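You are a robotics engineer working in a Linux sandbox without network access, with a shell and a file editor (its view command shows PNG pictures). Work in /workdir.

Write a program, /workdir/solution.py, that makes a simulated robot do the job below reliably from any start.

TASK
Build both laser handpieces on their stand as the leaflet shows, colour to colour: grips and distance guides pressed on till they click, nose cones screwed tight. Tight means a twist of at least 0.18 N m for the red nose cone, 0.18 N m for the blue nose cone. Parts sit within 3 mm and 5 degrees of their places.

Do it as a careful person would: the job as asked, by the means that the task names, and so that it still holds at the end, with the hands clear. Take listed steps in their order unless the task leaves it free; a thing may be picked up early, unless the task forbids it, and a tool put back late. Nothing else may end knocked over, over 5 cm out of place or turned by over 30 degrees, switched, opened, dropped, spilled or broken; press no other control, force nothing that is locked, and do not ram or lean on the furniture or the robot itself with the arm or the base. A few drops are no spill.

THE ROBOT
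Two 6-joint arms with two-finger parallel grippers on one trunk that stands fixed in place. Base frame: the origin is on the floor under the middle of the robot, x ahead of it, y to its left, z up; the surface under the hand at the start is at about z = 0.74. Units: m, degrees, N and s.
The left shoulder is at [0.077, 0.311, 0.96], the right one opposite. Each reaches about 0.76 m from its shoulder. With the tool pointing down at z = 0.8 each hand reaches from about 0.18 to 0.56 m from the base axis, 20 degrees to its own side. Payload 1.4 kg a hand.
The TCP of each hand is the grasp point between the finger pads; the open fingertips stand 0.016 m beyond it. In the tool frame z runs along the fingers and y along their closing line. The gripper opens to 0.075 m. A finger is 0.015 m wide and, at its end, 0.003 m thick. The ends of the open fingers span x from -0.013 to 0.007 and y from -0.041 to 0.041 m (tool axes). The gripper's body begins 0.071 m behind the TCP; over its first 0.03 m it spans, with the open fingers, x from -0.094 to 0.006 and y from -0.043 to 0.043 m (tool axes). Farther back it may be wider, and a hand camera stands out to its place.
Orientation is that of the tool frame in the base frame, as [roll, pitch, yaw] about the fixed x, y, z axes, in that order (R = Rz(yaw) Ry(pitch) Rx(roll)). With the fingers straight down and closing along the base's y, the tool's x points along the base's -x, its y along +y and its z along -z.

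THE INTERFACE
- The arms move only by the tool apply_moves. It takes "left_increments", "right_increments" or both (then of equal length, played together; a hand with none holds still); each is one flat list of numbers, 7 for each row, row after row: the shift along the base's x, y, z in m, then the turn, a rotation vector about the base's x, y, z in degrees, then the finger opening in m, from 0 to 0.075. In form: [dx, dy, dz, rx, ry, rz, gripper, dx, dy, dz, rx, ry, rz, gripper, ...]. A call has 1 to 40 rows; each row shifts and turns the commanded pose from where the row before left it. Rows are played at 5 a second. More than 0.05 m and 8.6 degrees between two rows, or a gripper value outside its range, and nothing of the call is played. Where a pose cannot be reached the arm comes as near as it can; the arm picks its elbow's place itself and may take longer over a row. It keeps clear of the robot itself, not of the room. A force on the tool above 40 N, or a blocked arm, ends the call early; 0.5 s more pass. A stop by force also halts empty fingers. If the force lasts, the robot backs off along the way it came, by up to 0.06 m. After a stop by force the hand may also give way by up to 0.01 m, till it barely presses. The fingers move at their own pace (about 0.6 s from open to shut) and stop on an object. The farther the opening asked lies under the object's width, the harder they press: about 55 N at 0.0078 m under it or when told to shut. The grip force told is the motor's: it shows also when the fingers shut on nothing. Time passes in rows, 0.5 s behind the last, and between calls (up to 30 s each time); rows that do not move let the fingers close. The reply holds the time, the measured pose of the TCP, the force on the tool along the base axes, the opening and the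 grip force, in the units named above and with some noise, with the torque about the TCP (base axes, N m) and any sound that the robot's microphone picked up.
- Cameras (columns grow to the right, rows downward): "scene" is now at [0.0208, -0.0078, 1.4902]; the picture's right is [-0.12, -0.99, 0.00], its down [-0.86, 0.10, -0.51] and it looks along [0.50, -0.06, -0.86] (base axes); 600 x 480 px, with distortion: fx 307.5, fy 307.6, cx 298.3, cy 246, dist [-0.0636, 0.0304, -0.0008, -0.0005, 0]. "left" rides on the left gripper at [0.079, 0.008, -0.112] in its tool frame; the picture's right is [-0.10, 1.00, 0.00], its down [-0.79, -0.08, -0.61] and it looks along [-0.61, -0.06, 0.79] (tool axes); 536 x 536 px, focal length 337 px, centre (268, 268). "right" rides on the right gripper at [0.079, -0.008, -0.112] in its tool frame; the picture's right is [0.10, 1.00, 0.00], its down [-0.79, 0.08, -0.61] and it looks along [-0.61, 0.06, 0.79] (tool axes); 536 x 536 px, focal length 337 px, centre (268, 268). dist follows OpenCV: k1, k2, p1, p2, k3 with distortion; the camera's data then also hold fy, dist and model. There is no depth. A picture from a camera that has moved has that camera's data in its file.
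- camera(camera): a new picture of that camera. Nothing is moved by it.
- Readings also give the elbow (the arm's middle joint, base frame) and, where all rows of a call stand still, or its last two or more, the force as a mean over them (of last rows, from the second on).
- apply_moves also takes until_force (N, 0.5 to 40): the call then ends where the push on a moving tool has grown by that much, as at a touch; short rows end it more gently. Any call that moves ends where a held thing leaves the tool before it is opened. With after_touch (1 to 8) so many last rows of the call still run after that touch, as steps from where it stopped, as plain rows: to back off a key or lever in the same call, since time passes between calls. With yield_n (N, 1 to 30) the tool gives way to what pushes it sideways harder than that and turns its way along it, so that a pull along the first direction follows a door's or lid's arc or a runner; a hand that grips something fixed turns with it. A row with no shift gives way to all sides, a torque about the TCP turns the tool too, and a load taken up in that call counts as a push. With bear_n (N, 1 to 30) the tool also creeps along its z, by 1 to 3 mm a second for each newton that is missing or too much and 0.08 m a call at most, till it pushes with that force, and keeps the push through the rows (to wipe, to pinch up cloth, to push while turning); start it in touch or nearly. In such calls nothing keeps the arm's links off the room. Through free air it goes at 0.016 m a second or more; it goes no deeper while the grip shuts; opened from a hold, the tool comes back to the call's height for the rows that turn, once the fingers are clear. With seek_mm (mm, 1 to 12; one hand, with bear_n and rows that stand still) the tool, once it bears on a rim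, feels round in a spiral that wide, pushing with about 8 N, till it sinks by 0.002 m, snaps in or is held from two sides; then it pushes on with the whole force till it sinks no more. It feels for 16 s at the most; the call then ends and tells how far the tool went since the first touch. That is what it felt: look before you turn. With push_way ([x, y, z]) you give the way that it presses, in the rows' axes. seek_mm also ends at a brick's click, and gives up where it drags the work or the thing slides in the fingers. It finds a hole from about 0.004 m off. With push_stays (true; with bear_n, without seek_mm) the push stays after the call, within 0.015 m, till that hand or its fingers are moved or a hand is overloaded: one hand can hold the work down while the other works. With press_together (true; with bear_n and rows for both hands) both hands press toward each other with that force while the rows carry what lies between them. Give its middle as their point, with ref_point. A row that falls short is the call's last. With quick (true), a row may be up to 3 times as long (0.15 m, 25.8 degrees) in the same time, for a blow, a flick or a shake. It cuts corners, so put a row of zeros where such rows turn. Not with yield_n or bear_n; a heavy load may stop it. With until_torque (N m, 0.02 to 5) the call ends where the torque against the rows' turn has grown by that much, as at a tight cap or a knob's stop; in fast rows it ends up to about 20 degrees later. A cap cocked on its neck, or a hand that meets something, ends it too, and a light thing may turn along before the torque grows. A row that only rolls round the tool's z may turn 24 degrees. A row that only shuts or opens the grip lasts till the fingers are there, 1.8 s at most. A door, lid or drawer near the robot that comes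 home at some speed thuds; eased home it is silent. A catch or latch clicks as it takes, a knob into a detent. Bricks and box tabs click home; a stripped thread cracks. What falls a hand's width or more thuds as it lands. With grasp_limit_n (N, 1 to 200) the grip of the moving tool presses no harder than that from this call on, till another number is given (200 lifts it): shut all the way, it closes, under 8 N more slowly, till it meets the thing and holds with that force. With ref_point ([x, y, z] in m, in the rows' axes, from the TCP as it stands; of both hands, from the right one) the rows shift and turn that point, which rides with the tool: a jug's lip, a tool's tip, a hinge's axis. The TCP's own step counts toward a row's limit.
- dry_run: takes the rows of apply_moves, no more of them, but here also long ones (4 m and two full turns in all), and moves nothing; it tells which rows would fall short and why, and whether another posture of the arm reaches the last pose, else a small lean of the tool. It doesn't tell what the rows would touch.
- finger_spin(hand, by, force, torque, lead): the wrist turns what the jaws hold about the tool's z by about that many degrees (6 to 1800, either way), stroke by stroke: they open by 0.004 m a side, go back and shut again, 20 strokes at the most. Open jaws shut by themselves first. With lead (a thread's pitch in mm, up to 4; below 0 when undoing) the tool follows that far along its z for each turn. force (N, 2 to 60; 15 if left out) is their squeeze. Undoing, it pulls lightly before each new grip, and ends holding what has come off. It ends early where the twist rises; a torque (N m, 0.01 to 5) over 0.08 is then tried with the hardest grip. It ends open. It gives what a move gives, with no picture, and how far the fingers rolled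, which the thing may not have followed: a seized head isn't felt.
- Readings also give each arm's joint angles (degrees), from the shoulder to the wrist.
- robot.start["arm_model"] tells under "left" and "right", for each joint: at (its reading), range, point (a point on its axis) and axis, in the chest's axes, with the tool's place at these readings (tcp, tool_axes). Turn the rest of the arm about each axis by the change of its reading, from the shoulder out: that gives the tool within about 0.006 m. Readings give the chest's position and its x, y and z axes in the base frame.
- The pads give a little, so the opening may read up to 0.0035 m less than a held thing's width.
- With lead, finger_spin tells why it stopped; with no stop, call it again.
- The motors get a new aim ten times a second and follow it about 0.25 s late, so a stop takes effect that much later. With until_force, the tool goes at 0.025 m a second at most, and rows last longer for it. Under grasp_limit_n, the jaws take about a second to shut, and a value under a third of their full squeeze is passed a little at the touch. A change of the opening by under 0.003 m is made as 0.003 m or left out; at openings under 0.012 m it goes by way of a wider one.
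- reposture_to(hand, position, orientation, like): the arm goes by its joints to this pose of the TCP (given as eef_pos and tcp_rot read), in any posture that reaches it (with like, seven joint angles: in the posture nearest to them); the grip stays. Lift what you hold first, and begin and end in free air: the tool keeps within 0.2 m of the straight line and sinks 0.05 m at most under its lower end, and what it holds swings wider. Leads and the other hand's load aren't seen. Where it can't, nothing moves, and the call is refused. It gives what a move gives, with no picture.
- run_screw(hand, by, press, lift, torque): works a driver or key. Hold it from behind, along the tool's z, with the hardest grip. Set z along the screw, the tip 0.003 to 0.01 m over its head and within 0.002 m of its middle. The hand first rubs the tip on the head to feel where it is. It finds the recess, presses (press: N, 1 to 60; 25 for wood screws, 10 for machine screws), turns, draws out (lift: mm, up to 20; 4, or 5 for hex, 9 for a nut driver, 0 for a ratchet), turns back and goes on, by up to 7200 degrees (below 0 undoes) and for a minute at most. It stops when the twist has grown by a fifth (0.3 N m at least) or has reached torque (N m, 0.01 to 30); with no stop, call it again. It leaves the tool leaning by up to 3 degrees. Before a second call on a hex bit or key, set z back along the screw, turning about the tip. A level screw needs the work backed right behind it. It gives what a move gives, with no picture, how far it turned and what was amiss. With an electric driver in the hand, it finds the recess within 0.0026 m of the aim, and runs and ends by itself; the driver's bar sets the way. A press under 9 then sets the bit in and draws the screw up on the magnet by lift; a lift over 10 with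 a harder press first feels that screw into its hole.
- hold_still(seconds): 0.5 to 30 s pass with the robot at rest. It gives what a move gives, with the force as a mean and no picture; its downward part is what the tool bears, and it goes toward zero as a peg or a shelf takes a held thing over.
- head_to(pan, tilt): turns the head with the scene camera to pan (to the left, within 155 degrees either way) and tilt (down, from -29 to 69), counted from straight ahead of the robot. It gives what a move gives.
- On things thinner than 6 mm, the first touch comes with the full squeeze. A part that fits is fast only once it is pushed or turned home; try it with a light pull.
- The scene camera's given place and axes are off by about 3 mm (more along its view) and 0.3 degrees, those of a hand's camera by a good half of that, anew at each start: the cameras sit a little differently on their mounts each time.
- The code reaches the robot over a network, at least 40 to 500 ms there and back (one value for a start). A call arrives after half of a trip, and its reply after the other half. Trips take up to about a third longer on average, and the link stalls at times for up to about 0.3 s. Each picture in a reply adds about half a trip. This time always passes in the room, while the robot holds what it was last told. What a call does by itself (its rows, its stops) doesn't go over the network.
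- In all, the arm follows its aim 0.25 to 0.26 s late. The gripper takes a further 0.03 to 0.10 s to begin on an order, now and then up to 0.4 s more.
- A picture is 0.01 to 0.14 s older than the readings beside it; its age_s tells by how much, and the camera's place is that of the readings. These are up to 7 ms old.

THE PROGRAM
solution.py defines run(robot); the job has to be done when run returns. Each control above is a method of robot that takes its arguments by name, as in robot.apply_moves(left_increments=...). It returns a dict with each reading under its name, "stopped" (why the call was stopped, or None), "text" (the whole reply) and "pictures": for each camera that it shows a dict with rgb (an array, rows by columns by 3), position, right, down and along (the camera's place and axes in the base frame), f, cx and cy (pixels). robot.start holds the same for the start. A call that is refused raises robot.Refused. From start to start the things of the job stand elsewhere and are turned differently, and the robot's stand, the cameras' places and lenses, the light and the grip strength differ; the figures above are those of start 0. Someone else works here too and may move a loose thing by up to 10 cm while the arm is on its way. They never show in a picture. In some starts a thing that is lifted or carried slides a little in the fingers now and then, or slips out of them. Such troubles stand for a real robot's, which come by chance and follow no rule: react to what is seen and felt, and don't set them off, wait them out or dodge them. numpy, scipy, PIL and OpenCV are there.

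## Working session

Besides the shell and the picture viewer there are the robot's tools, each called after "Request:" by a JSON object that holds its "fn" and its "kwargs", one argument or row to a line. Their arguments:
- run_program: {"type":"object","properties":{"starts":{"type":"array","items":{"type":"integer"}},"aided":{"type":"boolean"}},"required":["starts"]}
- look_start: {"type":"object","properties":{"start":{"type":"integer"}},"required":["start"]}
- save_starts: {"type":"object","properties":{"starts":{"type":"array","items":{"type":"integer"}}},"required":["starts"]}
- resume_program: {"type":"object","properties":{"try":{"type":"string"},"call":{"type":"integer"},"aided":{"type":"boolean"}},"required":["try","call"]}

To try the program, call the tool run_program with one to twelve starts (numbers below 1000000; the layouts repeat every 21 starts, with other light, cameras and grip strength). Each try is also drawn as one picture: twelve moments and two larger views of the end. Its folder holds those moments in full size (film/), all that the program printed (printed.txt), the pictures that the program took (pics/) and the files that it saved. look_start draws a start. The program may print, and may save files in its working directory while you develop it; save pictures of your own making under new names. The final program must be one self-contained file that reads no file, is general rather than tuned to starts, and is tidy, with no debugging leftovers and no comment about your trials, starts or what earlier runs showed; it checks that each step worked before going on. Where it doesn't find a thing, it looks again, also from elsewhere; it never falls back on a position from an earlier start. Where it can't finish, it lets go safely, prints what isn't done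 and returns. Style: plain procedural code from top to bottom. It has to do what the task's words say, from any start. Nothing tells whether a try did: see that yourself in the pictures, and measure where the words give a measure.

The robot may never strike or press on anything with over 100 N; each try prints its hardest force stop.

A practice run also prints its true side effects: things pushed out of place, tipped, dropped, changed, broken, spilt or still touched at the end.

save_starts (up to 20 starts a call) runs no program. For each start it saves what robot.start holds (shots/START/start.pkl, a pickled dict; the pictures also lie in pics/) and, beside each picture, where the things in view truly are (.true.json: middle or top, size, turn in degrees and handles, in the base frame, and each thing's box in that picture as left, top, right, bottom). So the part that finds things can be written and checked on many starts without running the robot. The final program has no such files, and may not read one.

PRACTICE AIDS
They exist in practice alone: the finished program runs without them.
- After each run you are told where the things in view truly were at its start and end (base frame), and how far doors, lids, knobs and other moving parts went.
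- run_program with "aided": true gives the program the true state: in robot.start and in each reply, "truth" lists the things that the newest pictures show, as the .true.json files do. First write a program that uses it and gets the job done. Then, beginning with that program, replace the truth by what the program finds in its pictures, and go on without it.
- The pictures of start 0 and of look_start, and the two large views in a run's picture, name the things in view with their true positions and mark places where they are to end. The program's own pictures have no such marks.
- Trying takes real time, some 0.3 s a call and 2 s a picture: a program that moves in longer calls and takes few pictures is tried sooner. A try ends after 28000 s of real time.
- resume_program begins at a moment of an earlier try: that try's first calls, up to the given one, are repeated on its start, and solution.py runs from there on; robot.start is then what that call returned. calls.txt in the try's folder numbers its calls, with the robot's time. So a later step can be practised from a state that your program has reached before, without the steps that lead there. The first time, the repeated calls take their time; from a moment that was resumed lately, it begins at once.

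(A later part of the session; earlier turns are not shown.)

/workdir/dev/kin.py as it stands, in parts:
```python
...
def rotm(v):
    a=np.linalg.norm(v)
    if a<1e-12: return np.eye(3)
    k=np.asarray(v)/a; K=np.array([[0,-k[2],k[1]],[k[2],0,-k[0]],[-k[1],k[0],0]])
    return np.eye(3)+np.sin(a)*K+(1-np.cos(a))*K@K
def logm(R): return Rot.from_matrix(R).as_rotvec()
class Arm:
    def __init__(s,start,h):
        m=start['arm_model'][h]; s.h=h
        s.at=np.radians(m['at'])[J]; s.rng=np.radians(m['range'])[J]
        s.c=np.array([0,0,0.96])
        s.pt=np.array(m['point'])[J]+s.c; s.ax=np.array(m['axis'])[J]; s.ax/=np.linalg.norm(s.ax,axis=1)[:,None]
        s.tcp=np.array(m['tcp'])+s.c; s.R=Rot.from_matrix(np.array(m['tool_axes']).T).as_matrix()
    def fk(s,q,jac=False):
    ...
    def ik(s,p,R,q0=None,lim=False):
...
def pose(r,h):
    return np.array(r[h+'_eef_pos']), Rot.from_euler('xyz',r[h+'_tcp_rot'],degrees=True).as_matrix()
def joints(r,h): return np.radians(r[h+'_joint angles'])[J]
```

```bash
cd /workdir; cat > dev/ba.py <<'EOF'
import sys; sys.path.insert(0,'/workdir/dev')
from kin import *
import cv2, itertools
from scipy.optimize import least_squares
from scipy.sparse import lil_matrix
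np.set_printoptions(precision=2,suppress=True,linewidth=200)
def cam(p):
    R=np.array([p['right'],p['down'],p['along']]).T
    return Rot.from_matrix(R).as_matrix(),np.array(p['position'])
def gripmask(pics):
    g=np.array([cv2.cvtColor(p['rgb'],cv2.COLOR_RGB2GRAY) for p in pics])
    m=(np.percentile(g,70,axis=0)<110).astype(np.uint8)
    return 1-cv2.dilate(m,np.ones((13,13),np.uint8))
def solve(s):
    D=pickle.load(open(f'/workdir/runs/005_start{s}/log.pkl','rb'))
    L=[r for r in D['log'] if 'pic' in r]
    masks={h:gripmask([r['pic'] for r in L if r['h']==h]) for h in('left','right')}
    sift=cv2.SIFT_create(1500,contrastThreshold=0.02)
    F=[]
    for r in L:
        k,d=sift.detectAndCompute(cv2.cvtColor(r['pic']['rgb'],cv2.COLOR_RGB2GRAY),masks[r['h']])
        F.append((np.array([x.pt for x in k]),d))
    f=336.8
    K=np.array([[f,0,267.5],[0,f,267.5],[0,0,1]])
    bf=cv2.BFMatcher()
    par={}
    def find(a):
        while par.setdefault(a,a)!=a: a=par[a]
        return a
    for i,j in itertools.combinations(range(len(L)),2):
        m=[a for a,b in bf.knnMatch(F[i][1],F[j][1],k=2) if a.distance<0.7*b.distance]
        if len(m)<20: continue
        a=F[i][0][[x.queryIdx for x in m]];b=F[j][0][[x.trainIdx for x in m]]
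        E,inl=cv2.findEssentialMat(a,b,K,cv2.RANSAC,0.999,0.7)
        if inl is None or inl.sum()<15: continue
        for x,ok in zip(m,inl.ravel()):
            if ok: par[find((i,x.queryIdx))]=find((j,x.trainIdx))
    T={}
    for a in list(par): T.setdefault(find(a),[]).append(a)
    T=[t for t in T.values() if len(t)>=3 and len({a[0] for a in t})==len(t)]
    print('tracks',len(T))
    Rs=np.array([cam(r['pic'])[0] for r in L]);Cs=np.array([cam(r['pic'])[1] for r in L])
    R0=Rs.copy();C0=Cs.copy()
    ci=np.array([a[0] for t in T for a in t]);pi=np.array([k for k,t in enumerate(T) for a in t])
    uv=(np.array([F[a[0]][0][a[1]] for t in T for a in t])-267.5)/f
    ray=np.einsum('nij,nj->ni',Rs[ci],np.c_[uv,np.ones(len(uv))]);ray/=np.linalg.norm(ray,axis=1)[:,None]
    X=np.zeros((len(T),3));A=np.zeros((len(T),3,3));b=np.zeros((len(T),3))
    P=np.eye(3)-ray[:,:,None]*ray[:,None,:]
    np.add.at(A,pi,P+0.001*np.eye(3));np.add.at(b,pi,np.einsum('nij,nj->ni',P,Cs[ci])+0.001*(Cs[ci]+0.5*ray))
    X=np.linalg.solve(A,b[...,None])[...,0]
    n=len(L)
    for it in range(60):
        sc=max(0.5,30*0.8**it)/f
        d=X[pi]-Cs[ci];Y=np.einsum('nji,nj->ni',Rs[ci],d);z=np.maximum(Y[:,2],0.02)
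        r=uv-Y[:,:2]/z[:,None];w=1/(1+(r**2).sum(1)/sc**2)/sc**2*(Y[:,2]>0.02)
        Jp=np.zeros((len(r),2,3));Jp[:,0,0]=Jp[:,1,1]=1/z;Jp[:,:,2]=-Y[:,:2]/z[:,None]**2
        JX=Jp@Rs[ci].transpose(0,2,1)
        Jc=np.concatenate([-JX,np.cross(JX,d[:,None,:])],2)
        U=np.zeros((n,6,6));V=np.zeros((len(T),3,3))+np.eye(3)*30;gc=np.zeros((n,6));gp=np.zeros((len(T),3))
        np.add.at(U,ci,w[:,None,None]*Jc.transpose(0,2,1)@Jc);np.add.at(V,pi,w[:,None,None]*JX.transpose(0,2,1)@JX)
        np.add.at(gc,ci,w[:,None]*np.einsum('nij,ni->nj',Jc,r));np.add.at(gp,pi,w[:,None]*np.einsum('nij,ni->nj',JX,r))
        W=np.zeros((n,6,len(T),3));W[ci,:,pi,:]=w[:,None,None]*Jc.transpose(0,2,1)@JX
        pw=np.r_[[1/0.03**2]*3,[1/0.15**2]*3]
        U+=np.diag(pw);gc+=pw*np.c_[C0-Cs,Rot.from_matrix(R0@Rs.transpose(0,2,1)).as_rotvec()]
        Vi=np.linalg.inv(V);W=W.reshape(n*6,len(T),3)
        WV=np.einsum('apk,pkl->apl',W,Vi).reshape(n*6,-1);Wf=W.reshape(n*6,-1)
        from scipy.linalg import block_diag
        S=block_diag(*U)-WV@Wf.T
        dc=np.linalg.solve(S,gc.ravel()-WV@gp.ravel())
        dp=np.einsum('pkl,pl->pk',Vi,gp-(Wf.T@dc).reshape(-1,3))
        dc=dc.reshape(n,6);Cs+=dc[:,:3];Rs=Rot.from_rotvec(dc[:,3:]).as_matrix()@Rs;X+=dp
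    e=np.linalg.norm(r,axis=1)*f
    print('median px',np.median(e),'inl',(e<1).mean())
    cnt=np.bincount(ci[e<1],minlength=n)
    return dict(L=[{k:v for k,v in r.items()} for r in L],Rs=Rs,Cs=Cs,R0=R0,C0=C0,X=X,cnt=cnt,start=D['start'],all=[{k:v for k,v in r.items() if k!='pic'} for r in D['log']],good=np.bincount(pi[e<1],minlength=len(T)))
if __name__=='__main__':
    for s in (0,21,42):
        o=solve(s);pickle.dump(o,open(f'/workdir/dev/ba{s}.pkl','wb'))
        if s==0:
          for i,r in enumerate(o['L']):
            print(r['h'],o['cnt'][i],(o['Cs'][i]-o['C0'][i])*1000,np.degrees(logm(o['Rs'][i]@o['R0'][i].T)),np.degrees(logm(o['R0'][i].T@o['Rs'][i])))
EOF
time python3 dev/ba.py
```

```text
tracks 1153
median px 0.2778579162393782 inl 0.7702482333756115
left 37 [-5.64  5.72  1.16] [ 1.68 -1.13 -1.24] [-1.5  -0.16  1.83]
left 83 [-2.82  5.02  1.09] [ 1.21 -1.32 -1.4 ] [-1.06  0.08  2.01]
left 79 [-2.43  1.25 -0.94] [ 0.83 -1.37 -1.24] [-1.21 -0.35  1.58]
left 65 [-0.67 -4.69 -1.38] [-0.03 -1.62 -1.09] [-1.01 -0.08  1.67]
left 132 [-3.72 -4.57  1.95] [ 0.92 -1.09 -0.92] [-1.   -0.65  1.21]
left 124 [-2.2   0.36  4.62] [ 1.63 -2.1  -0.69] [-0.57 -0.24  2.67]
left 116 [-1.22 -5.33  0.43] [ 0.27 -1.36 -0.93] [-1.14 -0.48  1.11]
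left 145 [-2.92  3.56  5.82] [ 2.43 -1.69 -0.84] [-0.57 -0.06  3.02]
left 181 [-1.03  0.03  4.74] [ 1.28 -2.2  -0.66] [-0.71  0.01  2.53]
left 82 [-3.11  4.01  0.06] [ 1.09 -1.22 -1.81] [-1.2  -0.68  2.01]
left 88 [-3.63  1.53  4.98] [ 1.65 -1.29 -1.4 ] [-1.46 -0.47  2.  ]
left 103 [-2.56 -7.54  1.81] [ 0.23 -1.35 -0.6 ] [-1.05 -0.28  1.03]
left 151 [-4.08 -6.23  4.1 ] [ 0.51 -1.33 -0.92] [-1.07 -0.67  1.13]
left 137 [-2.5  -3.83  3.93] [ 0.8  -1.93 -1.1 ] [-1.18 -0.23  2.04]
left 141 [-3.7  -1.73  7.21] [ 1.31 -1.44 -1.01] [-1.32 -0.59  1.64]
left 87 [-0.27 -2.64  3.41] [ 0.79 -2.05 -0.49] [-0.82  0.07  2.1 ]
left 35 [-4.41  1.86  3.39] [ 1.55 -1.72 -1.41] [-1.06  0.01  2.5 ]
left 64 [ 0.1  -3.61 -2.02] [ 0.15 -1.74 -1.12] [-0.75  0.07  1.94]
left 84 [-1.05 -4.98  1.5 ] [ 0.29 -1.72 -0.86] [-1.01 -0.29  1.64]
left 159 [-1.82 -2.78  2.98] [ 1.08 -1.59 -1.08] [-1.11 -0.55  1.82]
left 55 [-3.96 -0.61  1.02] [ 0.57 -1.33 -1.61] [-1.33 -0.89  1.45]
left 77 [-3.66 -5.89  0.65] [ 0.13 -1.33 -0.82] [-1.13 -0.45  0.98]
left 78 [-3.92 -4.4   2.25] [ 0.41 -1.57 -1.31] [-1.26 -0.57  1.55]
left 138 [-2.16  2.31  3.23] [ 1.87 -1.61 -1.24] [-0.89  0.1   2.61]
right 59 [ 2.66  1.62 -2.79] [-2.66  0.47 -0.54] [ 1.77 -1.59 -1.39]
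right 155 [ 2.8   0.16 -0.53] [-1.94  2.1  -1.1 ] [ 2.92 -0.93  0.07]
right 118 [ 3.98  2.52 -0.82] [-2.14  2.   -0.62] [ 2.87 -0.74 -0.39]
right 58 [ 2.91 -1.45 -0.38] [-2.23  1.35 -0.75] [ 1.86 -1.45 -1.34]
right 123 [ 2.44  1.63 -3.09] [-2.01  1.35 -1.25] [ 2.05 -1.44 -1.06]
right 78 [ 4.34  0.41 -0.47] [-1.55  2.8  -0.73] [ 3.17 -0.81 -0.31]
right 115 [ 3.54 -1.16  0.09] [-1.81  1.54 -1.27] [ 2.1  -1.3  -1.09]
right 90 [ 4.54  2.72 -1.01] [-2.44  1.48 -0.41] [ 2.38 -1.12 -1.19]
right 28 [-0.92  2.43 -7.19] [-2.53 -0.51 -0.82] [ 2.12 -1.48 -0.8 ]
right 27 [ 4.37  4.06 -1.55] [-2.65  1.27  0.12] [ 2.82 -0.48 -0.65]
right 56 [ 2.56  0.52 -0.19] [-1.42  3.09 -0.71] [ 3.43 -0.54  0.21]
right 91 [ 4.93  0.67 -1.39] [-2.51  1.19 -0.36] [ 1.79 -1.57 -1.48]
right 145 [ 1.36  2.62 -2.29] [-2.06  1.71 -1.23] [ 2.65 -1.21 -0.41]
right 55 [ 3.94  3.09 -1.4 ] [-2.34  1.88 -0.31] [ 2.92 -0.63 -0.43]
right 62 [ 3.34 -0.09  0.14] [-1.49  2.85 -0.65] [ 3.22 -0.62 -0.07]
right 73 [ 1.74  1.39 -2.41] [-2.48  0.92 -1.01] [ 2.53 -1.19 -0.48]
right 18 [ 5.29 -0.06 -1.66] [-1.74  2.54 -0.02] [ 2.8  -0.83 -0.99]
right 66 [ 4.01  2.54 -4.4 ] [-2.59  1.   -0.33] [ 1.5  -1.74 -1.6 ]
right 127 [ 0.52 -0.34 -1.52] [-1.88  2.23 -1.19] [ 2.95 -0.91  0.66]
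right 56 [2.7  0.02 1.  ] [-2.66  0.89 -0.52] [ 2.45 -1.19 -0.85]
right 80 [ 1.23 -0.23 -0.79] [-2.44  1.29 -1.15] [ 2.73 -1.19 -0.24]
right 73 [ 2.42  1.13 -2.64] [-2.53  0.5  -0.6 ] [ 1.69 -1.45 -1.43]
right 20 [ 3.94  1.59 -4.36] [-1.17  2.34 -0.97] [ 2.09 -1.24 -1.37]
right 37 [ -6.39   7.35 -15.53] [-2.72 -1.88 -1.63] [ 1.33 -3.   -1.68]
tracks 904
median px 0.2715538878557744 inl 0.7679409792085848
tracks 1109
median px 0.2630672339095721 inl 0.7708023774145617
real	4m15.710s
user	4m34.841s
sys	0m1.376s
```

```bash
cd /workdir; cat > /tmp/t.py <<'EOF'
import sys; sys.path.insert(0,'/workdir/dev')
from kin import *
from scipy.optimize import least_squares
np.set_printoptions(precision=2,suppress=True,linewidth=220)
for s in (0,21,42):
    o=pickle.load(open(f'/workdir/dev/ba{s}.pkl','rb'))
    arms={h:Arm(o['start'],h) for h in ('left','right')}
    data=[]
    for i,r in enumerate(o['L']):
        if o['cnt'][i]<50: continue
        h=r['h'];a=arms[h];p,R=pose(r,h);q,_=a.ik(p,R,joints(r,h));qc,_=a.ik(*r['cmd'],q)
        _,_,Jm,P,Ax=a.fk(q,True)
        # gravity torque with rough masses
        com=[(P[1]+P[2])/2,(P[2]+P[3])/2,(P[3]+P[4])/2,P[5],(P[5]+p)/2];ms=[1.47,0.98,0.47,0.4,0.7]
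        tau=np.array([sum(m*np.dot(Ax[j],np.cross(c-P[j],[0,0,-9.81])) for k,(c,m) in enumerate(zip(com,ms)) if k+1>=j) for j in range(6)])
        k=[n for n,x in enumerate(o['all']) if x['time']==r['time']][0]
        pr=o['all'][k-1] if k else o['start']
        sg=np.sign(q-joints(pr,h))
        data.append(dict(h=h,q=q,tau=tau,sg=sg,Rc=R.T@o['R0'][i],pc=R.T@(o['C0'][i]-p),Rs=o['Rs'][i],Cs=o['Cs'][i],p=p,R=R))
    def res(x,use,raw=False):
        out=[]
        G=rotm(x[:3]);c0=np.array([0.4,0,0.9])
        for d in data:
            y=x[7:31] if d['h']=='left' else x[31:55]
            q=d['q']+y[:6]+use[0]*y[6:12]*d['tau']+use[1]*y[12:18]*d['sg']
            p,R=arms[d['h']].fk(q)
            C=p+R@(d['pc']+y[18:21]);Rc=R@rotm(y[21:24])@d['Rc']
            Cs=c0+(1+x[6])*G@(d['Cs']-c0)+x[3:6]
            out.append(np.r_[(Cs-C)*1000,np.degrees(logm(G@d['Rs']@Rc.T))*5])
        out=np.array(out)
        if raw: return out
        pr=np.r_[[.1]*3,[.05]*3,.05,([0.06]*6+[0.02]*6+[0.02]*6+[0.002]*3+[0.004]*3)*2]
        return np.r_[out.ravel(),0.5*x/pr]
    for use in ((0,0),(1,0),(1,1)):
        x=least_squares(res,np.zeros(55),args=(use,),loss='soft_l1').x
        e=res(x,use,True);e[:,3:]/=5
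        print(s,use,'rms',np.sqrt((e**2).mean(0)),'gauge',np.degrees(x[:3]),x[3:7]*1000)
        for y in (x[7:31],x[31:]): print('    off',np.degrees(y[:6]),'flex',np.degrees(y[6:12]),'play',np.degrees(y[12:18]),'cam',y[18:21]*1000,np.degrees(y[21:]))
    print(np.mean([d['tau'] for d in data if d['h']=='left'],0),np.std([d['tau'] for d in data if d['h']=='left'],0))
EOF
time OMP_NUM_THREADS=1 python3 /tmp/t.py
```

```text
0 (0, 0) rms [0.71 0.76 0.54 0.07 0.09 0.16] gauge [-0.46 -0.64 -1.92] [ 4.64 -8.92 -0.26 -5.03]
    off [ 1.46  0.92 -0.74 -2.55  0.39 -1.93] flex [-0.  0.  0.  0.  0.  0.] play [-0. -0. -0. -0. -0.  0.] cam [-0.42 -1.08 -1.97] [-0.02  0.41  0.04]
    off [-0.96  0.6   0.24  0.92  2.51  0.76] flex [ 0. -0. -0.  0.  0. -0.] play [-0. -0. -0.  0. -0.  0.] cam [-2.46  2.45  0.31] [ 0.2   0.19 -0.05]
0 (1, 0) rms [0.68 0.75 0.49 0.07 0.07 0.15] gauge [-0.46 -0.65 -1.96] [ 3.97 -9.15 -1.27 -6.05]
    off [ 1.52  0.64 -1.53 -2.43  0.38 -1.92] flex [ 0.    0.03  0.16 -0.06  1.01  0.02] play [ 0.  0.  0. -0. -0. -0.] cam [-0.44 -1.31 -0.79] [-0.05  0.25  0.05]
    off [-0.92  0.12 -0.7   0.93  2.55  0.84] flex [ 0.    0.04  0.17  0.25  0.32 -0.04] play [0. 0. 0. 0. 0. 0.] cam [-1.76  2.42  2.19] [ 0.18  0.16 -0.05]
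0 (1, 1) rms [0.48 0.48 0.46 0.06 0.07 0.06] gauge [-0.45 -0.71 -2.06] [  4.74 -10.05  -1.45  -7.63]
    off [ 1.65  0.6  -2.62 -2.29  0.46 -1.91] flex [-0.    0.03  0.35 -0.32  0.14  0.02] play [-0.17 -0.    0.04 -0.02 -0.08 -0.04] cam [-1.31 -1.3   0.18] [-0.03  0.26  0.04]
    off [-0.97  0.27 -0.89  1.24  2.45  0.86] flex [-0.    0.05  0.13  0.21  1.14 -0.  ] play [-0.13  0.07  0.15  0.02 -0.01 -0.04] cam [-0.75  2.01  3.03] [ 0.31  0.02 -0.04]
[ 0.    7.43  5.83  0.78 -0.01  0.  ] [0.   1.82 0.28 0.29 0.08 0.  ]
21 (0, 0) rms [0.61 0.74 0.56 0.08 0.09 0.16] gauge [-0.26 -0.66 -2.09] [ 4.76 -8.8   0.84  4.06]
    off [ 1.51  0.67 -0.71 -2.42  0.35 -2.33] flex [-0.  0.  0.  0. -0. -0.] play [0. 0. 0. 0. 0. 0.] cam [-0.95  0.57 -3.65] [-0.02  0.26 -0.01]
    off [-0.9   0.64  0.09  0.99  2.63  1.  ] flex [ 0. -0.  0.  0. -0. -0.] play [ 0.  0. -0.  0.  0. -0.] cam [ 0.33  0.79 -0.63] [-0.19  0.13 -0.02]
21 (1, 0) rms [0.58 0.71 0.51 0.08 0.05 0.15] gauge [-0.25 -0.67 -2.  ] [ 3.6  -8.11 -0.1   2.54]
    off [ 1.5   0.16  0.6  -2.56  0.37 -2.26] flex [ 0.    0.04 -0.2   0.49  1.07 -0.01] play [ 0. -0. -0. -0. -0. -0.] cam [-0.11  0.24 -2.18] [-0.06  0.06  0.  ]
    off [-0.71  0.13 -1.15  0.94  2.74  1.11] flex [-0.    0.04  0.25  0.04 -0.38 -0.04] play [ 0.  0.  0. -0. -0.  0.] cam [0.66 0.8  0.91] [-0.26  0.19 -0.02]
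21 (1, 1) rms [0.43 0.46 0.48 0.07 0.06 0.08] gauge [-0.27 -0.7  -2.14] [ 3.59 -9.33 -0.64 -0.11]
    off [ 1.69  0.18  0.08 -2.6   0.4  -2.2 ] flex [-0.    0.04 -0.1   0.29  0.28  0.01] play [-0.17 -0.01  0.01 -0.03 -0.07 -0.03] cam [-0.62  0.17 -1.28] [-0.06  0.12  0.  ]
    off [-0.74  0.22 -0.93  1.05  2.69  1.18] flex [-0.    0.04  0.18  0.14  0.27 -0.01] play [-0.14  0.03  0.07  0.02 -0.05 -0.04] cam [1.74 0.45 1.38] [-0.14  0.04 -0.01]
[ 0.    7.13  5.93  0.87 -0.01  0.  ] [0.   1.78 0.2  0.22 0.09 0.  ]
42 (0, 0) rms [0.69 0.59 0.51 0.06 0.1  0.17] gauge [-0.4  -0.78 -2.01] [ 4.25 -8.35  0.    1.98]
    off [ 1.78  0.75 -0.66 -2.62  0.42 -2.25] flex [ 0. -0. -0. -0.  0.  0.] play [-0.  0.  0. -0.  0.  0.] cam [ 2.12  1.43 -3.89] [ 0.1   0.23 -0.02]
    off [-1.2   0.7   0.01  1.07  2.7   0.78] flex [-0. -0. -0.  0.  0.  0.] play [-0. -0.  0.  0.  0. -0.] cam [-0.58  3.64  0.49] [-0.03 -0.03 -0.07]
42 (1, 0) rms [0.66 0.56 0.42 0.06 0.05 0.16] gauge [-0.37 -0.78 -2.07] [ 2.93 -8.39 -1.61  0.49]
    off [ 1.89  0.36 -0.74 -2.64  0.46 -2.23] flex [-0.    0.03  0.04  0.28  1.21 -0.02] play [-0.  0.  0.  0. -0. -0.] cam [ 2.77  1.19 -2.05] [ 0.08  0.03 -0.01]
    off [-1.09 -0.11 -0.93  0.92  2.75  0.94] flex [ 0.    0.06  0.2   0.29  0.04 -0.02] play [-0. -0.  0. -0.  0. -0.] cam [0.46 3.55 2.86] [-0.04  0.   -0.07]
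42 (1, 1) rms [0.45 0.26 0.36 0.04 0.05 0.05] gauge [-0.36 -0.83 -2.08] [ 3.41 -8.82 -2.2  -0.81]
    off [ 1.97  0.27 -1.19 -2.75  0.51 -2.2 ] flex [ 0.    0.05  0.13  0.19  0.41 -0.03] play [-0.17 -0.01  0.03  0.02 -0.07 -0.05] cam [ 2.45  1.09 -1.42] [ 0.06  0.08 -0.02]
    off [-1.05  0.03 -1.22  1.04  2.67  0.96] flex [-0.    0.07  0.2   0.31  0.54 -0.  ] play [-0.12  0.04  0.12  0.04 -0.04 -0.03] cam [1.36 2.97 3.37] [ 0.07 -0.12 -0.07]
[ 0.    7.41  5.83  0.78 -0.01  0.  ] [0.   1.82 0.28 0.29 0.08 0.  ]
real	0m35.860s
user	0m35.712s
sys	0m0.084s
```

```bash
mkdir -p /workdir/src; cd /workdir; cat > src/a_base.py <<'EOF'
import itertools
from types import SimpleNamespace as Record

import cv2
import numpy as np
from scipy.spatial.transform import Rotation

HANDS = ("left", "right")
SIDE = {"left": 1, "right": -1}
OTHER = {"left": "right", "right": "left"}
UP = np.array([0.0, 0.0, 1.0])
MM = 0.001
OPEN = 0.075
JOINTS = [0, 1, 3, 4, 5, 6]                                # the third reading is a dummy


# ---------------------------------------------------------------- geometry

def unit(v):
    return v / np.linalg.norm(v, axis=-1, keepdims=True)


def turn(vector):
    """Rotation matrix of a rotation vector (radians)."""
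    return cv2.Rodrigues(np.asarray(vector, float))[0]


def turn_of(matrix):
    return Rotation.from_matrix(matrix).as_rotvec()


def tool_axes(yaw, pitch):
    """Fingers that close level, head for `yaw` and are raised by `pitch` from straight down (degrees)."""
    return turn(np.radians(yaw) * UP) @ turn([0, -np.radians(pitch), 0]) @ np.diag([-1.0, 1.0, -1.0])


def heading(v):
    return np.degrees(np.arctan2(v[1], v[0]))


def level(yaw):
    return np.array([np.cos(np.radians(yaw)), np.sin(np.radians(yaw)), 0.0])


# ---------------------------------------------------------------- arm model

PLAY = np.radians([0.15, 0.0, 0.0, 0.0, 0.06, 0.04])       # gear play of the joints that gravity does not load
STICK = np.radians([0.38, 0.70, 0.70, 0.65, 0.45, 0.35])   # how far a motor stays behind its command
SAG = np.radians([0.0, 0.045, 0.15, 0.25, 0.4, 0.0])       # bend per N m of weight
LINK_KG = np.array([1.47, 0.98, 0.47, 0.4, 0.7])


def make_arm(start, hand):
    model = start["arm_model"][hand]
    chest = np.array(start["chest position"])
    arm = Record(hand=hand, at=np.radians(model["at"])[JOINTS], range=np.radians(model["range"])[JOINTS],
                 points=np.array(model["point"])[JOINTS] + chest, axes=unit(np.array(model["axis"])[JOINTS]),
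                 tcp=np.array(model["tcp"]) + chest,
                 tool=Rotation.from_matrix(np.array(model["tool_axes"]).T).as_matrix(),
                 offset=np.zeros(6), mount=np.zeros(6), play=np.zeros(6), slack=np.zeros(6), grip=OPEN)
    arm.q = read_joints(arm, start)
    position, axes = forward(arm, arm.q)[:2]
    picture = start["pictures"][hand]
    arm.eye = axes.T @ (picture["position"] - position)
    arm.eye_axes = axes.T @ picture_axes(picture)
    return arm


def picture_axes(picture):
    return Rotation.from_matrix(np.array([picture["right"], picture["down"], picture["along"]]).T).as_matrix()


def forward(arm, q):
    """Tool position and axes, Jacobian and joint points at the joint angles q."""
    rotation, shift, points, axes = np.eye(3), np.zeros(3), [], []
    for point, axis, angle in zip(arm.points, arm.axes, q - arm.at):
        points.append(rotation @ point + shift)
        axes.append(rotation @ axis)
        step = turn(axes[-1] * angle)
        rotation, shift = step @ rotation, step @ (shift - points[-1]) + points[-1]
    position, points, axes = rotation @ arm.tcp + shift, np.array(points), np.array(axes)
    return position, rotation @ arm.tool, np.vstack([np.cross(axes, position - points).T, axes.T]), points


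def inverse(arm, position, axes, q):
    """Joint angles near q for a tool pose, and how far they miss it."""
    weight = np.array([1, 1, 1, 0.2, 0.2, 0.2])
    for _ in range(40):
        p, r, jacobian, _ = forward(arm, q)
        miss = weight * np.r_[position - p, turn_of(axes @ r.T)]
        if np.linalg.norm(miss) < 1e-6:
            break
        jacobian = weight[:, None] * jacobian
        step = np.linalg.solve(jacobian.T @ jacobian + 1e-5 * np.eye(6), jacobian.T @ miss)
        q = q + step * min(1, 0.3 / np.abs(step).max())
    return q, np.linalg.norm(miss)


def read_joints(arm, reply):
    """Motor angles from the rounded joint and pose readings together."""
    q = np.radians(reply[arm.hand + "_joint angles"])[JOINTS]
    axes = Rotation.from_euler("xyz", reply[arm.hand + "_tcp_rot"], degrees=True).as_matrix()
    p, r, jacobian, _ = forward(arm, q)
    weight = np.array([10, 10, 10, 1, 1, 1])
    miss = weight * np.r_[reply[arm.hand + "_eef_pos"] - p, turn_of(axes @ r.T)]
    jacobian = weight[:, None] * jacobian
    return q + np.linalg.solve(jacobian.T @ jacobian + np.eye(6), jacobian.T @ miss)


def bend(arm, q):
    """What the links truly stand at beyond the motor angles q: zero offsets and sag."""
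    position, _, jacobian, points = forward(arm, q)
    masses = np.array([(points[1] + points[2]) / 2, (points[2] + points[3]) / 2, (points[3] + points[4]) / 2,
                       points[5], (points[5] + position) / 2])
    torque = [jacobian[3:, j] @ np.cross(LINK_KG[max(j - 1, 0):] @ (masses[max(j - 1, 0):] - points[j]), -9.81 * UP)
              for j in range(6)]
    return arm.offset + SAG * (np.array(torque) - [0, 7.4, 5.8, 0.8, 0, 0])


def tool_pose(arm):
    """Where the tool truly is."""
    return forward(arm, arm.q + bend(arm, arm.q) + arm.play)[:2]


def motors_for(arm, position, axes, q=None):
    """Motor angles that truly bring the tool to a pose, and the least room (degrees) left to a joint's end."""
    q, miss = inverse(arm, position, axes, arm.q if q is None else q)
    q = q - bend(arm, q - arm.offset)
    room = np.degrees(np.minimum(q - arm.range[:, 0], arm.range[:, 1] - q)).min()
    return q, (room if miss < 1e-4 else -90.0)


def place_view(arm, view, extra=0.0):
    """Sets the true place and axes of a hand camera's view from the motor angles that it was taken at."""
    view.tool, view.tool_axes, view.jacobian, _ = forward(arm, view.q + bend(arm, view.q) + view.play + extra)
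    view.eye = view.tool + view.tool_axes @ (arm.eye + arm.mount[:3])
    view.axes = view.tool_axes @ turn(arm.mount[3:]) @ arm.eye_axes


def make_view(arm, picture):
    view = Record(hand=arm.hand, rgb=picture["rgb"], f=picture["f"], play=arm.play.copy(), grip=arm.grip,
                  centre=np.array([picture["cx"], picture["cy"]]) - 0.5)
    axes = picture_axes(picture) @ arm.eye_axes.T
    view.q = inverse(arm, picture["position"] - axes @ arm.eye, axes, arm.q)[0]
    place_view(arm, view)
    return view


def project(view, points):
    local = (points - view.eye) @ view.axes
    return view.centre + view.f * local[..., :2] / np.maximum(local[..., 2:], 0.01)


def camera_rays(view, pixels):
    pixels = np.asarray(pixels, float)
    return unit(np.concatenate([(pixels - view.centre) / view.f, np.ones(pixels.shape[:-1] + (1,))], -1))


# ---------------------------------------------------------------- calibration

def match_views(views):
    """Pairs of rays (camera axes) that show the same spot of the room in two views."""
    sift, found = cv2.SIFT_create(1200, contrastThreshold=0.02), []
    for view in views:
        free = cv2.erode(np.uint8(~hand_mask(view)), np.ones((11, 11), np.uint8))
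        spots, marks = sift.detectAndCompute(cv2.cvtColor(view.rgb, cv2.COLOR_RGB2GRAY), free)
        found.append((camera_rays(view, np.reshape([s.pt for s in spots], (-1, 2))),
                      unit(np.sqrt(marks)) if spots else np.zeros((0, 128))))
    pairs = []
    for (i, (rays_i, marks_i)), (j, (rays_j, marks_j)) in itertools.combinations(enumerate(found), 2):
        if min(len(marks_i), len(marks_j)) < 10:
            continue
        distance = np.sqrt(np.maximum(2 - 2 * marks_i @ marks_j.T, 0))
        best, two = distance.argmin(1), np.partition(distance, 1, axis=1)[:, :2]
        good = np.flatnonzero((two[:, 0] < 0.75 * two[:, 1]) & (distance.argmin(0)[best] == np.arange(len(best))))
        if len(good) >= 12:
            pairs += [np.r_[i, j, rays_i[k], rays_j[best[k]]] for k in good[np.argsort(two[good, 0])[:120]]]
    pairs = np.array(pairs).reshape(-1, 8)
    return pairs[:, 0].astype(int), pairs[:, 1].astype(int), pairs[:, 2:5], pairs[:, 5:]


def ray_misses(eye_a, a, eye_b, b, table):
    """For pairs of rays: the angle by which they miss each other, and the angle by which they miss the table top."""
    base, normal = eye_b - eye_a, np.cross(a, b)
    apart = np.sum(base * normal, 1) / np.sqrt(np.sum(np.cross(base, a) ** 2 + np.cross(base, b) ** 2, 1) + 1e-9)
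    far_a, far_b = ((table - eye[:, 2]) / np.minimum(ray[:, 2], -0.05) for eye, ray in ((eye_a, a), (eye_b, b)))
    gap = eye_a + far_a[:, None] * a - eye_b - far_b[:, None] * b
    way = unit(np.cross(np.cross(base, a + b), UP) + 1e-12)
    blur = np.hypot(far_a / np.linalg.norm(np.cross(way, a), axis=1), far_b / np.linalg.norm(np.cross(way, b), axis=1))
    return np.c_[apart, np.where(np.maximum(a[:, 2], b[:, 2]) < -0.3, np.sum(gap * way, 1) / blur, 1.0)]


def calibrate(arms, views, table):
    """Finds the joints' zero offsets, the cameras' seats and the table height at which all views agree.

    Returns the table height and, for each view, how many of its matches agree."""
    first, second, rays_a, rays_b = match_views(views)
    spread = np.r_[0.01, np.tile(np.r_[np.radians([2.5] * 6), [2 * MM] * 3, np.radians([0.2] * 3)], 2),
                   np.radians([0.06] * 6 * len(views))]
    x = np.zeros(len(spread))
    for tolerance in np.r_[np.geomspace(30, 0.6, 24), [0.6] * 6] / views[0].f:
        chain = np.zeros((len(views), 6, len(x)))
        for k, view in enumerate(views):
            arm, at, own = arms[view.hand], 1 + 12 * HANDS.index(view.hand), 25 + 6 * k
            arm.offset, arm.mount = x[at:at + 6].copy(), x[at + 6:at + 12].copy()
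            place_view(arm, view, x[own:own + 6])
            moved = view.jacobian.copy()
            moved[:3] += np.cross(moved[3:].T, view.eye - view.tool).T
            chain[k, :, at:at + 6] = chain[k, :, own:own + 6] = moved
            chain[k, :3, at + 6:at + 9] = chain[k, 3:, at + 9:at + 12] = view.tool_axes
        eyes, axes = np.array([v.eye for v in views]), np.array([v.axes for v in views])
        state = [eyes[first], np.einsum("nij,nj->ni", axes[first], rays_a),
                 eyes[second], np.einsum("nij,nj->ni", axes[second], rays_b), table + x[0]]
        miss = ray_misses(*state)
        slopes = np.zeros(miss.shape + (12,))
        for k, (slot, nudge) in enumerate(itertools.product(range(4), 1e-6 * np.eye(3))):
            nudged = list(state)
            nudged[slot] = state[slot] + (np.cross(nudge, state[slot]) if slot % 2 else nudge)
            slopes[..., k] = (ray_misses(*nudged) - miss) / 1e-6
        jacobian = slopes[..., :6] @ chain[first] + slopes[..., 6:] @ chain[second]
        jacobian[..., 0] = (ray_misses(*state[:4], state[4] + 1e-6) - miss) / 1e-6
        weight = 1 / (1 + np.cumsum(miss ** 2, 1) / tolerance ** 2) ** 2 / tolerance ** 2
        jacobian = jacobian.reshape(-1, len(x))
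        weighted = jacobian.T * weight.ravel()
        x -= np.linalg.solve(weighted @ jacobian + np.diag(spread ** -2), weighted @ miss.ravel() + x / spread ** 2)
    agree = np.abs(miss[:, 0]) < 1.5 * tolerance
    return table + x[0], np.bincount(np.r_[first[agree], second[agree]], minlength=len(views))
EOF
cat > /tmp/t.py <<'EOF'
import sys,pickle,time; sys.path.insert(0,'/workdir/src')
import a_base as S
from a_base import *
np.set_printoptions(precision=2,suppress=True,linewidth=220)
for s in (0,21):
    D=pickle.load(open(f'/workdir/runs/005_start{s}/log.pkl','rb'))
    M={}
    for h in HANDS:
        g=np.array([cv2.cvtColor(r['pic']['rgb'],cv2.COLOR_RGB2GRAY) for r in D['log'] if 'pic' in r and r['h']==h])
        M[h]=np.percentile(g,70,axis=0)<110
    S.hand_mask=lambda v:M[v.hand]
    for sub in (slice(0,6),slice(6,12),slice(12,18),slice(18,24),slice(0,24,2)):
        arms={h:make_arm(D['start'],h) for h in HANDS}
        V={h:[] for h in HANDS}
        for r in D['log']:
            a=arms[r['h']];q=read_joints(a,r);a.play=np.clip(a.play-(q-a.q),-PLAY,PLAY);a.q=q
            if 'pic' in r: V[r['h']].append(make_view(a,r['pic']))
        views=V['left'][sub]+V['right'][sub]
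        t=time.time();tb,n=calibrate(arms,views,0.74)
        print(s,round(tb,4),n,round(time.time()-t,1))
        for h in HANDS:
            a=arms[h];a.q=motors_for(make_arm(D['start'],h),np.array([0.53,0,0.88]),tool_axes(-30*SIDE[h],45))[0];a.play*=0;p,R=tool_pose(a)
            print('   ',np.degrees(a.offset),a.mount[:3]*1e3,np.degrees(a.mount[3:]),'tcp',(p-[0.53,0,0.88])*1e3,'eye',(p+R@(a.eye+a.mount[:3]))*1e3,np.degrees(turn_of(R@turn(a.mount[3:])@tool_axes(-30*SIDE[h],45).T)))
EOF
time OMP_NUM_THREADS=1 python3 /tmp/t.py
```

```text
0 0.7678 [149 149 260 111 483 346 302 427 325 172 479 243] 1.3
    [ 1.98  0.91 -0.3  -2.79  0.48 -1.95] [-0.39  0.13  1.77] [-0.06  0.26  0.01] tcp [ -0.97 -19.32   0.39] eye [421.29  59.73 897.77] [ 0.44 -2.52 -2.95]
    [-1.03  0.66  0.71  0.56  2.57  0.95] [0.05 1.93 1.59] [ 0.05  0.09 -0.04] tcp [  3.1  -17.85 -11.9 ] eye [416.77 -82.3  894.65] [-2.11  1.   -3.51]
0 0.7637 [390 317 413 243 341 274 388 361 193 145  76 291] 1.3
    [ 2.06  1.45 -0.13 -3.53  0.66 -2.02] [ 1.2  -0.65  1.26] [0.04 0.11 0.03] tcp [ -0.38 -20.01  -4.08] eye [420.22  59.16 892.43] [ 0.45 -2.72 -3.03]
    [-1.11  0.41  2.12 -0.64  2.72  0.98] [-0.26 -0.24 -0.39] [-0.03  0.05  0.01] tcp [  1.36 -20.22 -15.81] eye [414.7  -86.66 892.35] [-2.06  0.93 -3.68]
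0 0.7681 [391 397 350 300 185 251 350 182 100 268 112 232] 1.2
    [ 1.98  0.96 -0.24 -2.85  0.51 -1.88] [-0.03 -1.06  0.56] [-0.14  0.16  0.03] tcp [ -1.1  -19.21  -0.35] eye [419.49  59.32 897.67] [ 0.44 -2.59 -2.84]
    [-0.83  0.02  1.5   0.28  2.6   0.93] [-0.78 -0.36  2.75] [0.05 0.01 0.01] tcp [  0.4  -17.38 -10.31] eye [416.52 -83.66 895.7 ] [-2.    0.81 -3.35]
0 0.7669 [258 363 243 307 285 213 339 307 365 328  68 218] 1.3
    [ 2.    1.17 -0.99 -2.38  0.33 -1.89] [0.86 0.47 2.68] [0.   0.19 0.  ] tcp [ -0.01 -20.82   1.4 ] eye [422.45  58.87 897.23] [ 0.24 -2.48 -3.08]
    [-1.1   0.53  0.63  0.86  2.56  0.88] [-1.05  0.98  1.46] [ 0.21  0.18 -0.01] tcp [  3.08 -18.69 -10.82] eye [417.82 -83.58 896.8 ] [-2.32  1.09 -3.65]
0 0.768 [ 310  577 1032  817  938  639  957  862  408  545  602  606  695  647  968  918  383  329  883  363  272  756  600  161] 5.5
    [ 1.83  0.49 -0.05 -2.65  0.45 -1.82] [-0.64 -0.74  2.84] [-0.06  0.25  0.03] tcp [ -1.19 -17.62   2.36] eye [421.14  59.83 899.08] [ 0.33 -2.5  -2.74]
    [-0.78  0.54  0.62  0.77  2.53  0.85] [-0.91  0.39  2.17] [ 0.14  0.14 -0.  ] tcp [  1.8  -15.8  -10.61] eye [417.52 -81.81 896.19] [-2.2   0.99 -3.25]
21 0.7565 [ 82 110 181 102 335 224 305 400 303 157 408 211] 1.1
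    [ 1.7   0.69 -0.27 -2.35  0.38 -2.16] [-0.52  0.48  0.23] [-0.05  0.11  0.  ] tcp [ -0.63 -16.33   1.08] eye [419.94  63.19 899.69] [ 0.58 -2.46 -2.89]
    [-0.8   0.6   0.68  0.66  2.47  1.22] [1.05 1.58 1.98] [-0.11  0.29 -0.03] tcp [  1.65 -15.5  -11.28] eye [414.49 -80.3  894.32] [-1.87  1.35 -3.3 ]
21 0.7692 [292 221 306 143 250 223 347 355 184 130  77 328] 1.1
    [ 1.65  0.63 -0.25 -2.83  0.49 -2.32] [0.81 0.43 0.49] [0.06 0.18 0.01] tcp [  1.21 -16.5    2.77] eye [420.98  63.4  899.03] [ 0.43 -2.89 -2.94]
    [-0.76  0.64  1.18 -0.12  2.62  1.17] [ 1.74 -0.19 -0.21] [-0.08  0.12  0.01] tcp [  1.78 -15.54 -13.06] eye [413.44 -82.74 893.13] [-1.78  0.94 -3.37]
21 0.7672 [319 296 269 275 137 226 311 180  97 237 108 223] 1.1
    [ 1.99  0.6   0.22 -3.19  0.5  -2.26] [0.3  0.71 0.63] [-0.03  0.12 -0.  ] tcp [ -1.56 -18.69   0.81] eye [419.17  61.76 897.55] [ 0.44 -2.89 -3.18]
    [-1.01  0.    1.63  0.28  2.34  1.13] [ 1.   -0.27  2.75] [0.02 0.05 0.01] tcp [  0.25 -18.4  -11.05] eye [414.36 -84.5  894.05] [-1.78  1.12 -3.47]
21 0.7527 [219 241 183 233 202 153 372 259 320 272  77 217] 1.1
    [ 1.54  1.01 -0.54 -2.6   0.32 -2.14] [0.94 1.4  1.57] [ 0.09  0.18 -0.02] tcp [  1.59 -16.2    0.47] eye [422.45  63.95 896.65] [ 0.37 -2.48 -2.84]
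    [-0.8   0.74  0.61  0.65  2.71  1.08] [-1.09  0.87  3.43] [-0.09  0.41 -0.01] tcp [  2.16 -16.11 -12.13] eye [417.5  -80.16 894.05] [-2.2   1.37 -3.38]
21 0.7644 [216 423 774 587 726 505 767 599 320 454 443 411 612 565 802 835 315 338 761 368 232 757 515 165] 4.5
    [ 1.84  0.55 -0.   -2.77  0.41 -2.11] [-0.62  0.59  1.46] [ 0.02  0.17 -0.  ] tcp [ -1.14 -17.66   1.7 ] eye [420.37  61.68 898.85] [ 0.38 -2.62 -3.03]
    [-0.93  0.35  0.89  0.73  2.44  1.08] [0.58 0.81 2.54] [ 0.05  0.26 -0.01] tcp [  1.51 -17.12 -10.53] eye [415.33 -82.23 895.09] [-2.03  1.28 -3.43]
real	0m20.947s
user	0m21.656s
sys	0m1.703s
```

```bash
cd /workdir; cat > /tmp/t.py <<'EOF'
import sys,pickle,time; sys.path.insert(0,'/workdir/src')
from a_base import *
np.set_printoptions(precision=3,suppress=True,linewidth=220)
o=pickle.load(open('dev/ba0.pkl','rb'))
c0=np.array([0.4,0,0.9]);X=c0+(1-0.00763)*(o['X']-c0)@turn(np.radians([-0.45,-0.71,-2.06])).T+np.array([4.74,-10.05,-1.45])*1e-3
X=X[o['good']>=3]
m=(X[:,0]<0.65)&(X[:,2]>0.7)&(X[:,2]<0.86)
print(len(X),m.sum(),np.histogram(X[m,2],np.arange(0.73,0.80,0.002)))
L=o['L'];im=[]
for r in (L[0],L[5],L[30]):
    g=cv2.cvtColor(r['pic']['rgb'],cv2.COLOR_RGB2GRAY)
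    k=cv2.SIFT_create(1200,contrastThreshold=0.02).detect(g)
    im.append(cv2.drawKeypoints(r['pic']['rgb'][...,::-1].copy(),k,None,(0,255,0))[::-1,::-1])
cv2.imwrite('/tmp/m.png',np.hstack(im))
EOF
python3 /tmp/t.py
```

```text
796 312 (array([22, 29, 24, 11,  9,  8,  6, 13, 11, 17, 34, 21, 12, 10,  6,  9,  6,  6,  2,  1,  4,  1,  2,  2,  2,  0,  0,  0,  1,  3,  2,  0,  1,  0,  0]), array([0.73 , 0.732, 0.734, 0.736, 0.738, 0.74 , 0.742, 0.744, 0.746, 0.748, 0.75 , 0.752, 0.754, 0.756, 0.758, 0.76 , 0.762, 0.764, 0.766, 0.768, 0.77 , 0.772, 0.774, 0.776, 0.778, 0.78 , 0.782, 0.784, 0.786, 0.788,
       0.79 , 0.792, 0.794, 0.796, 0.798, 0.8  ]))
```

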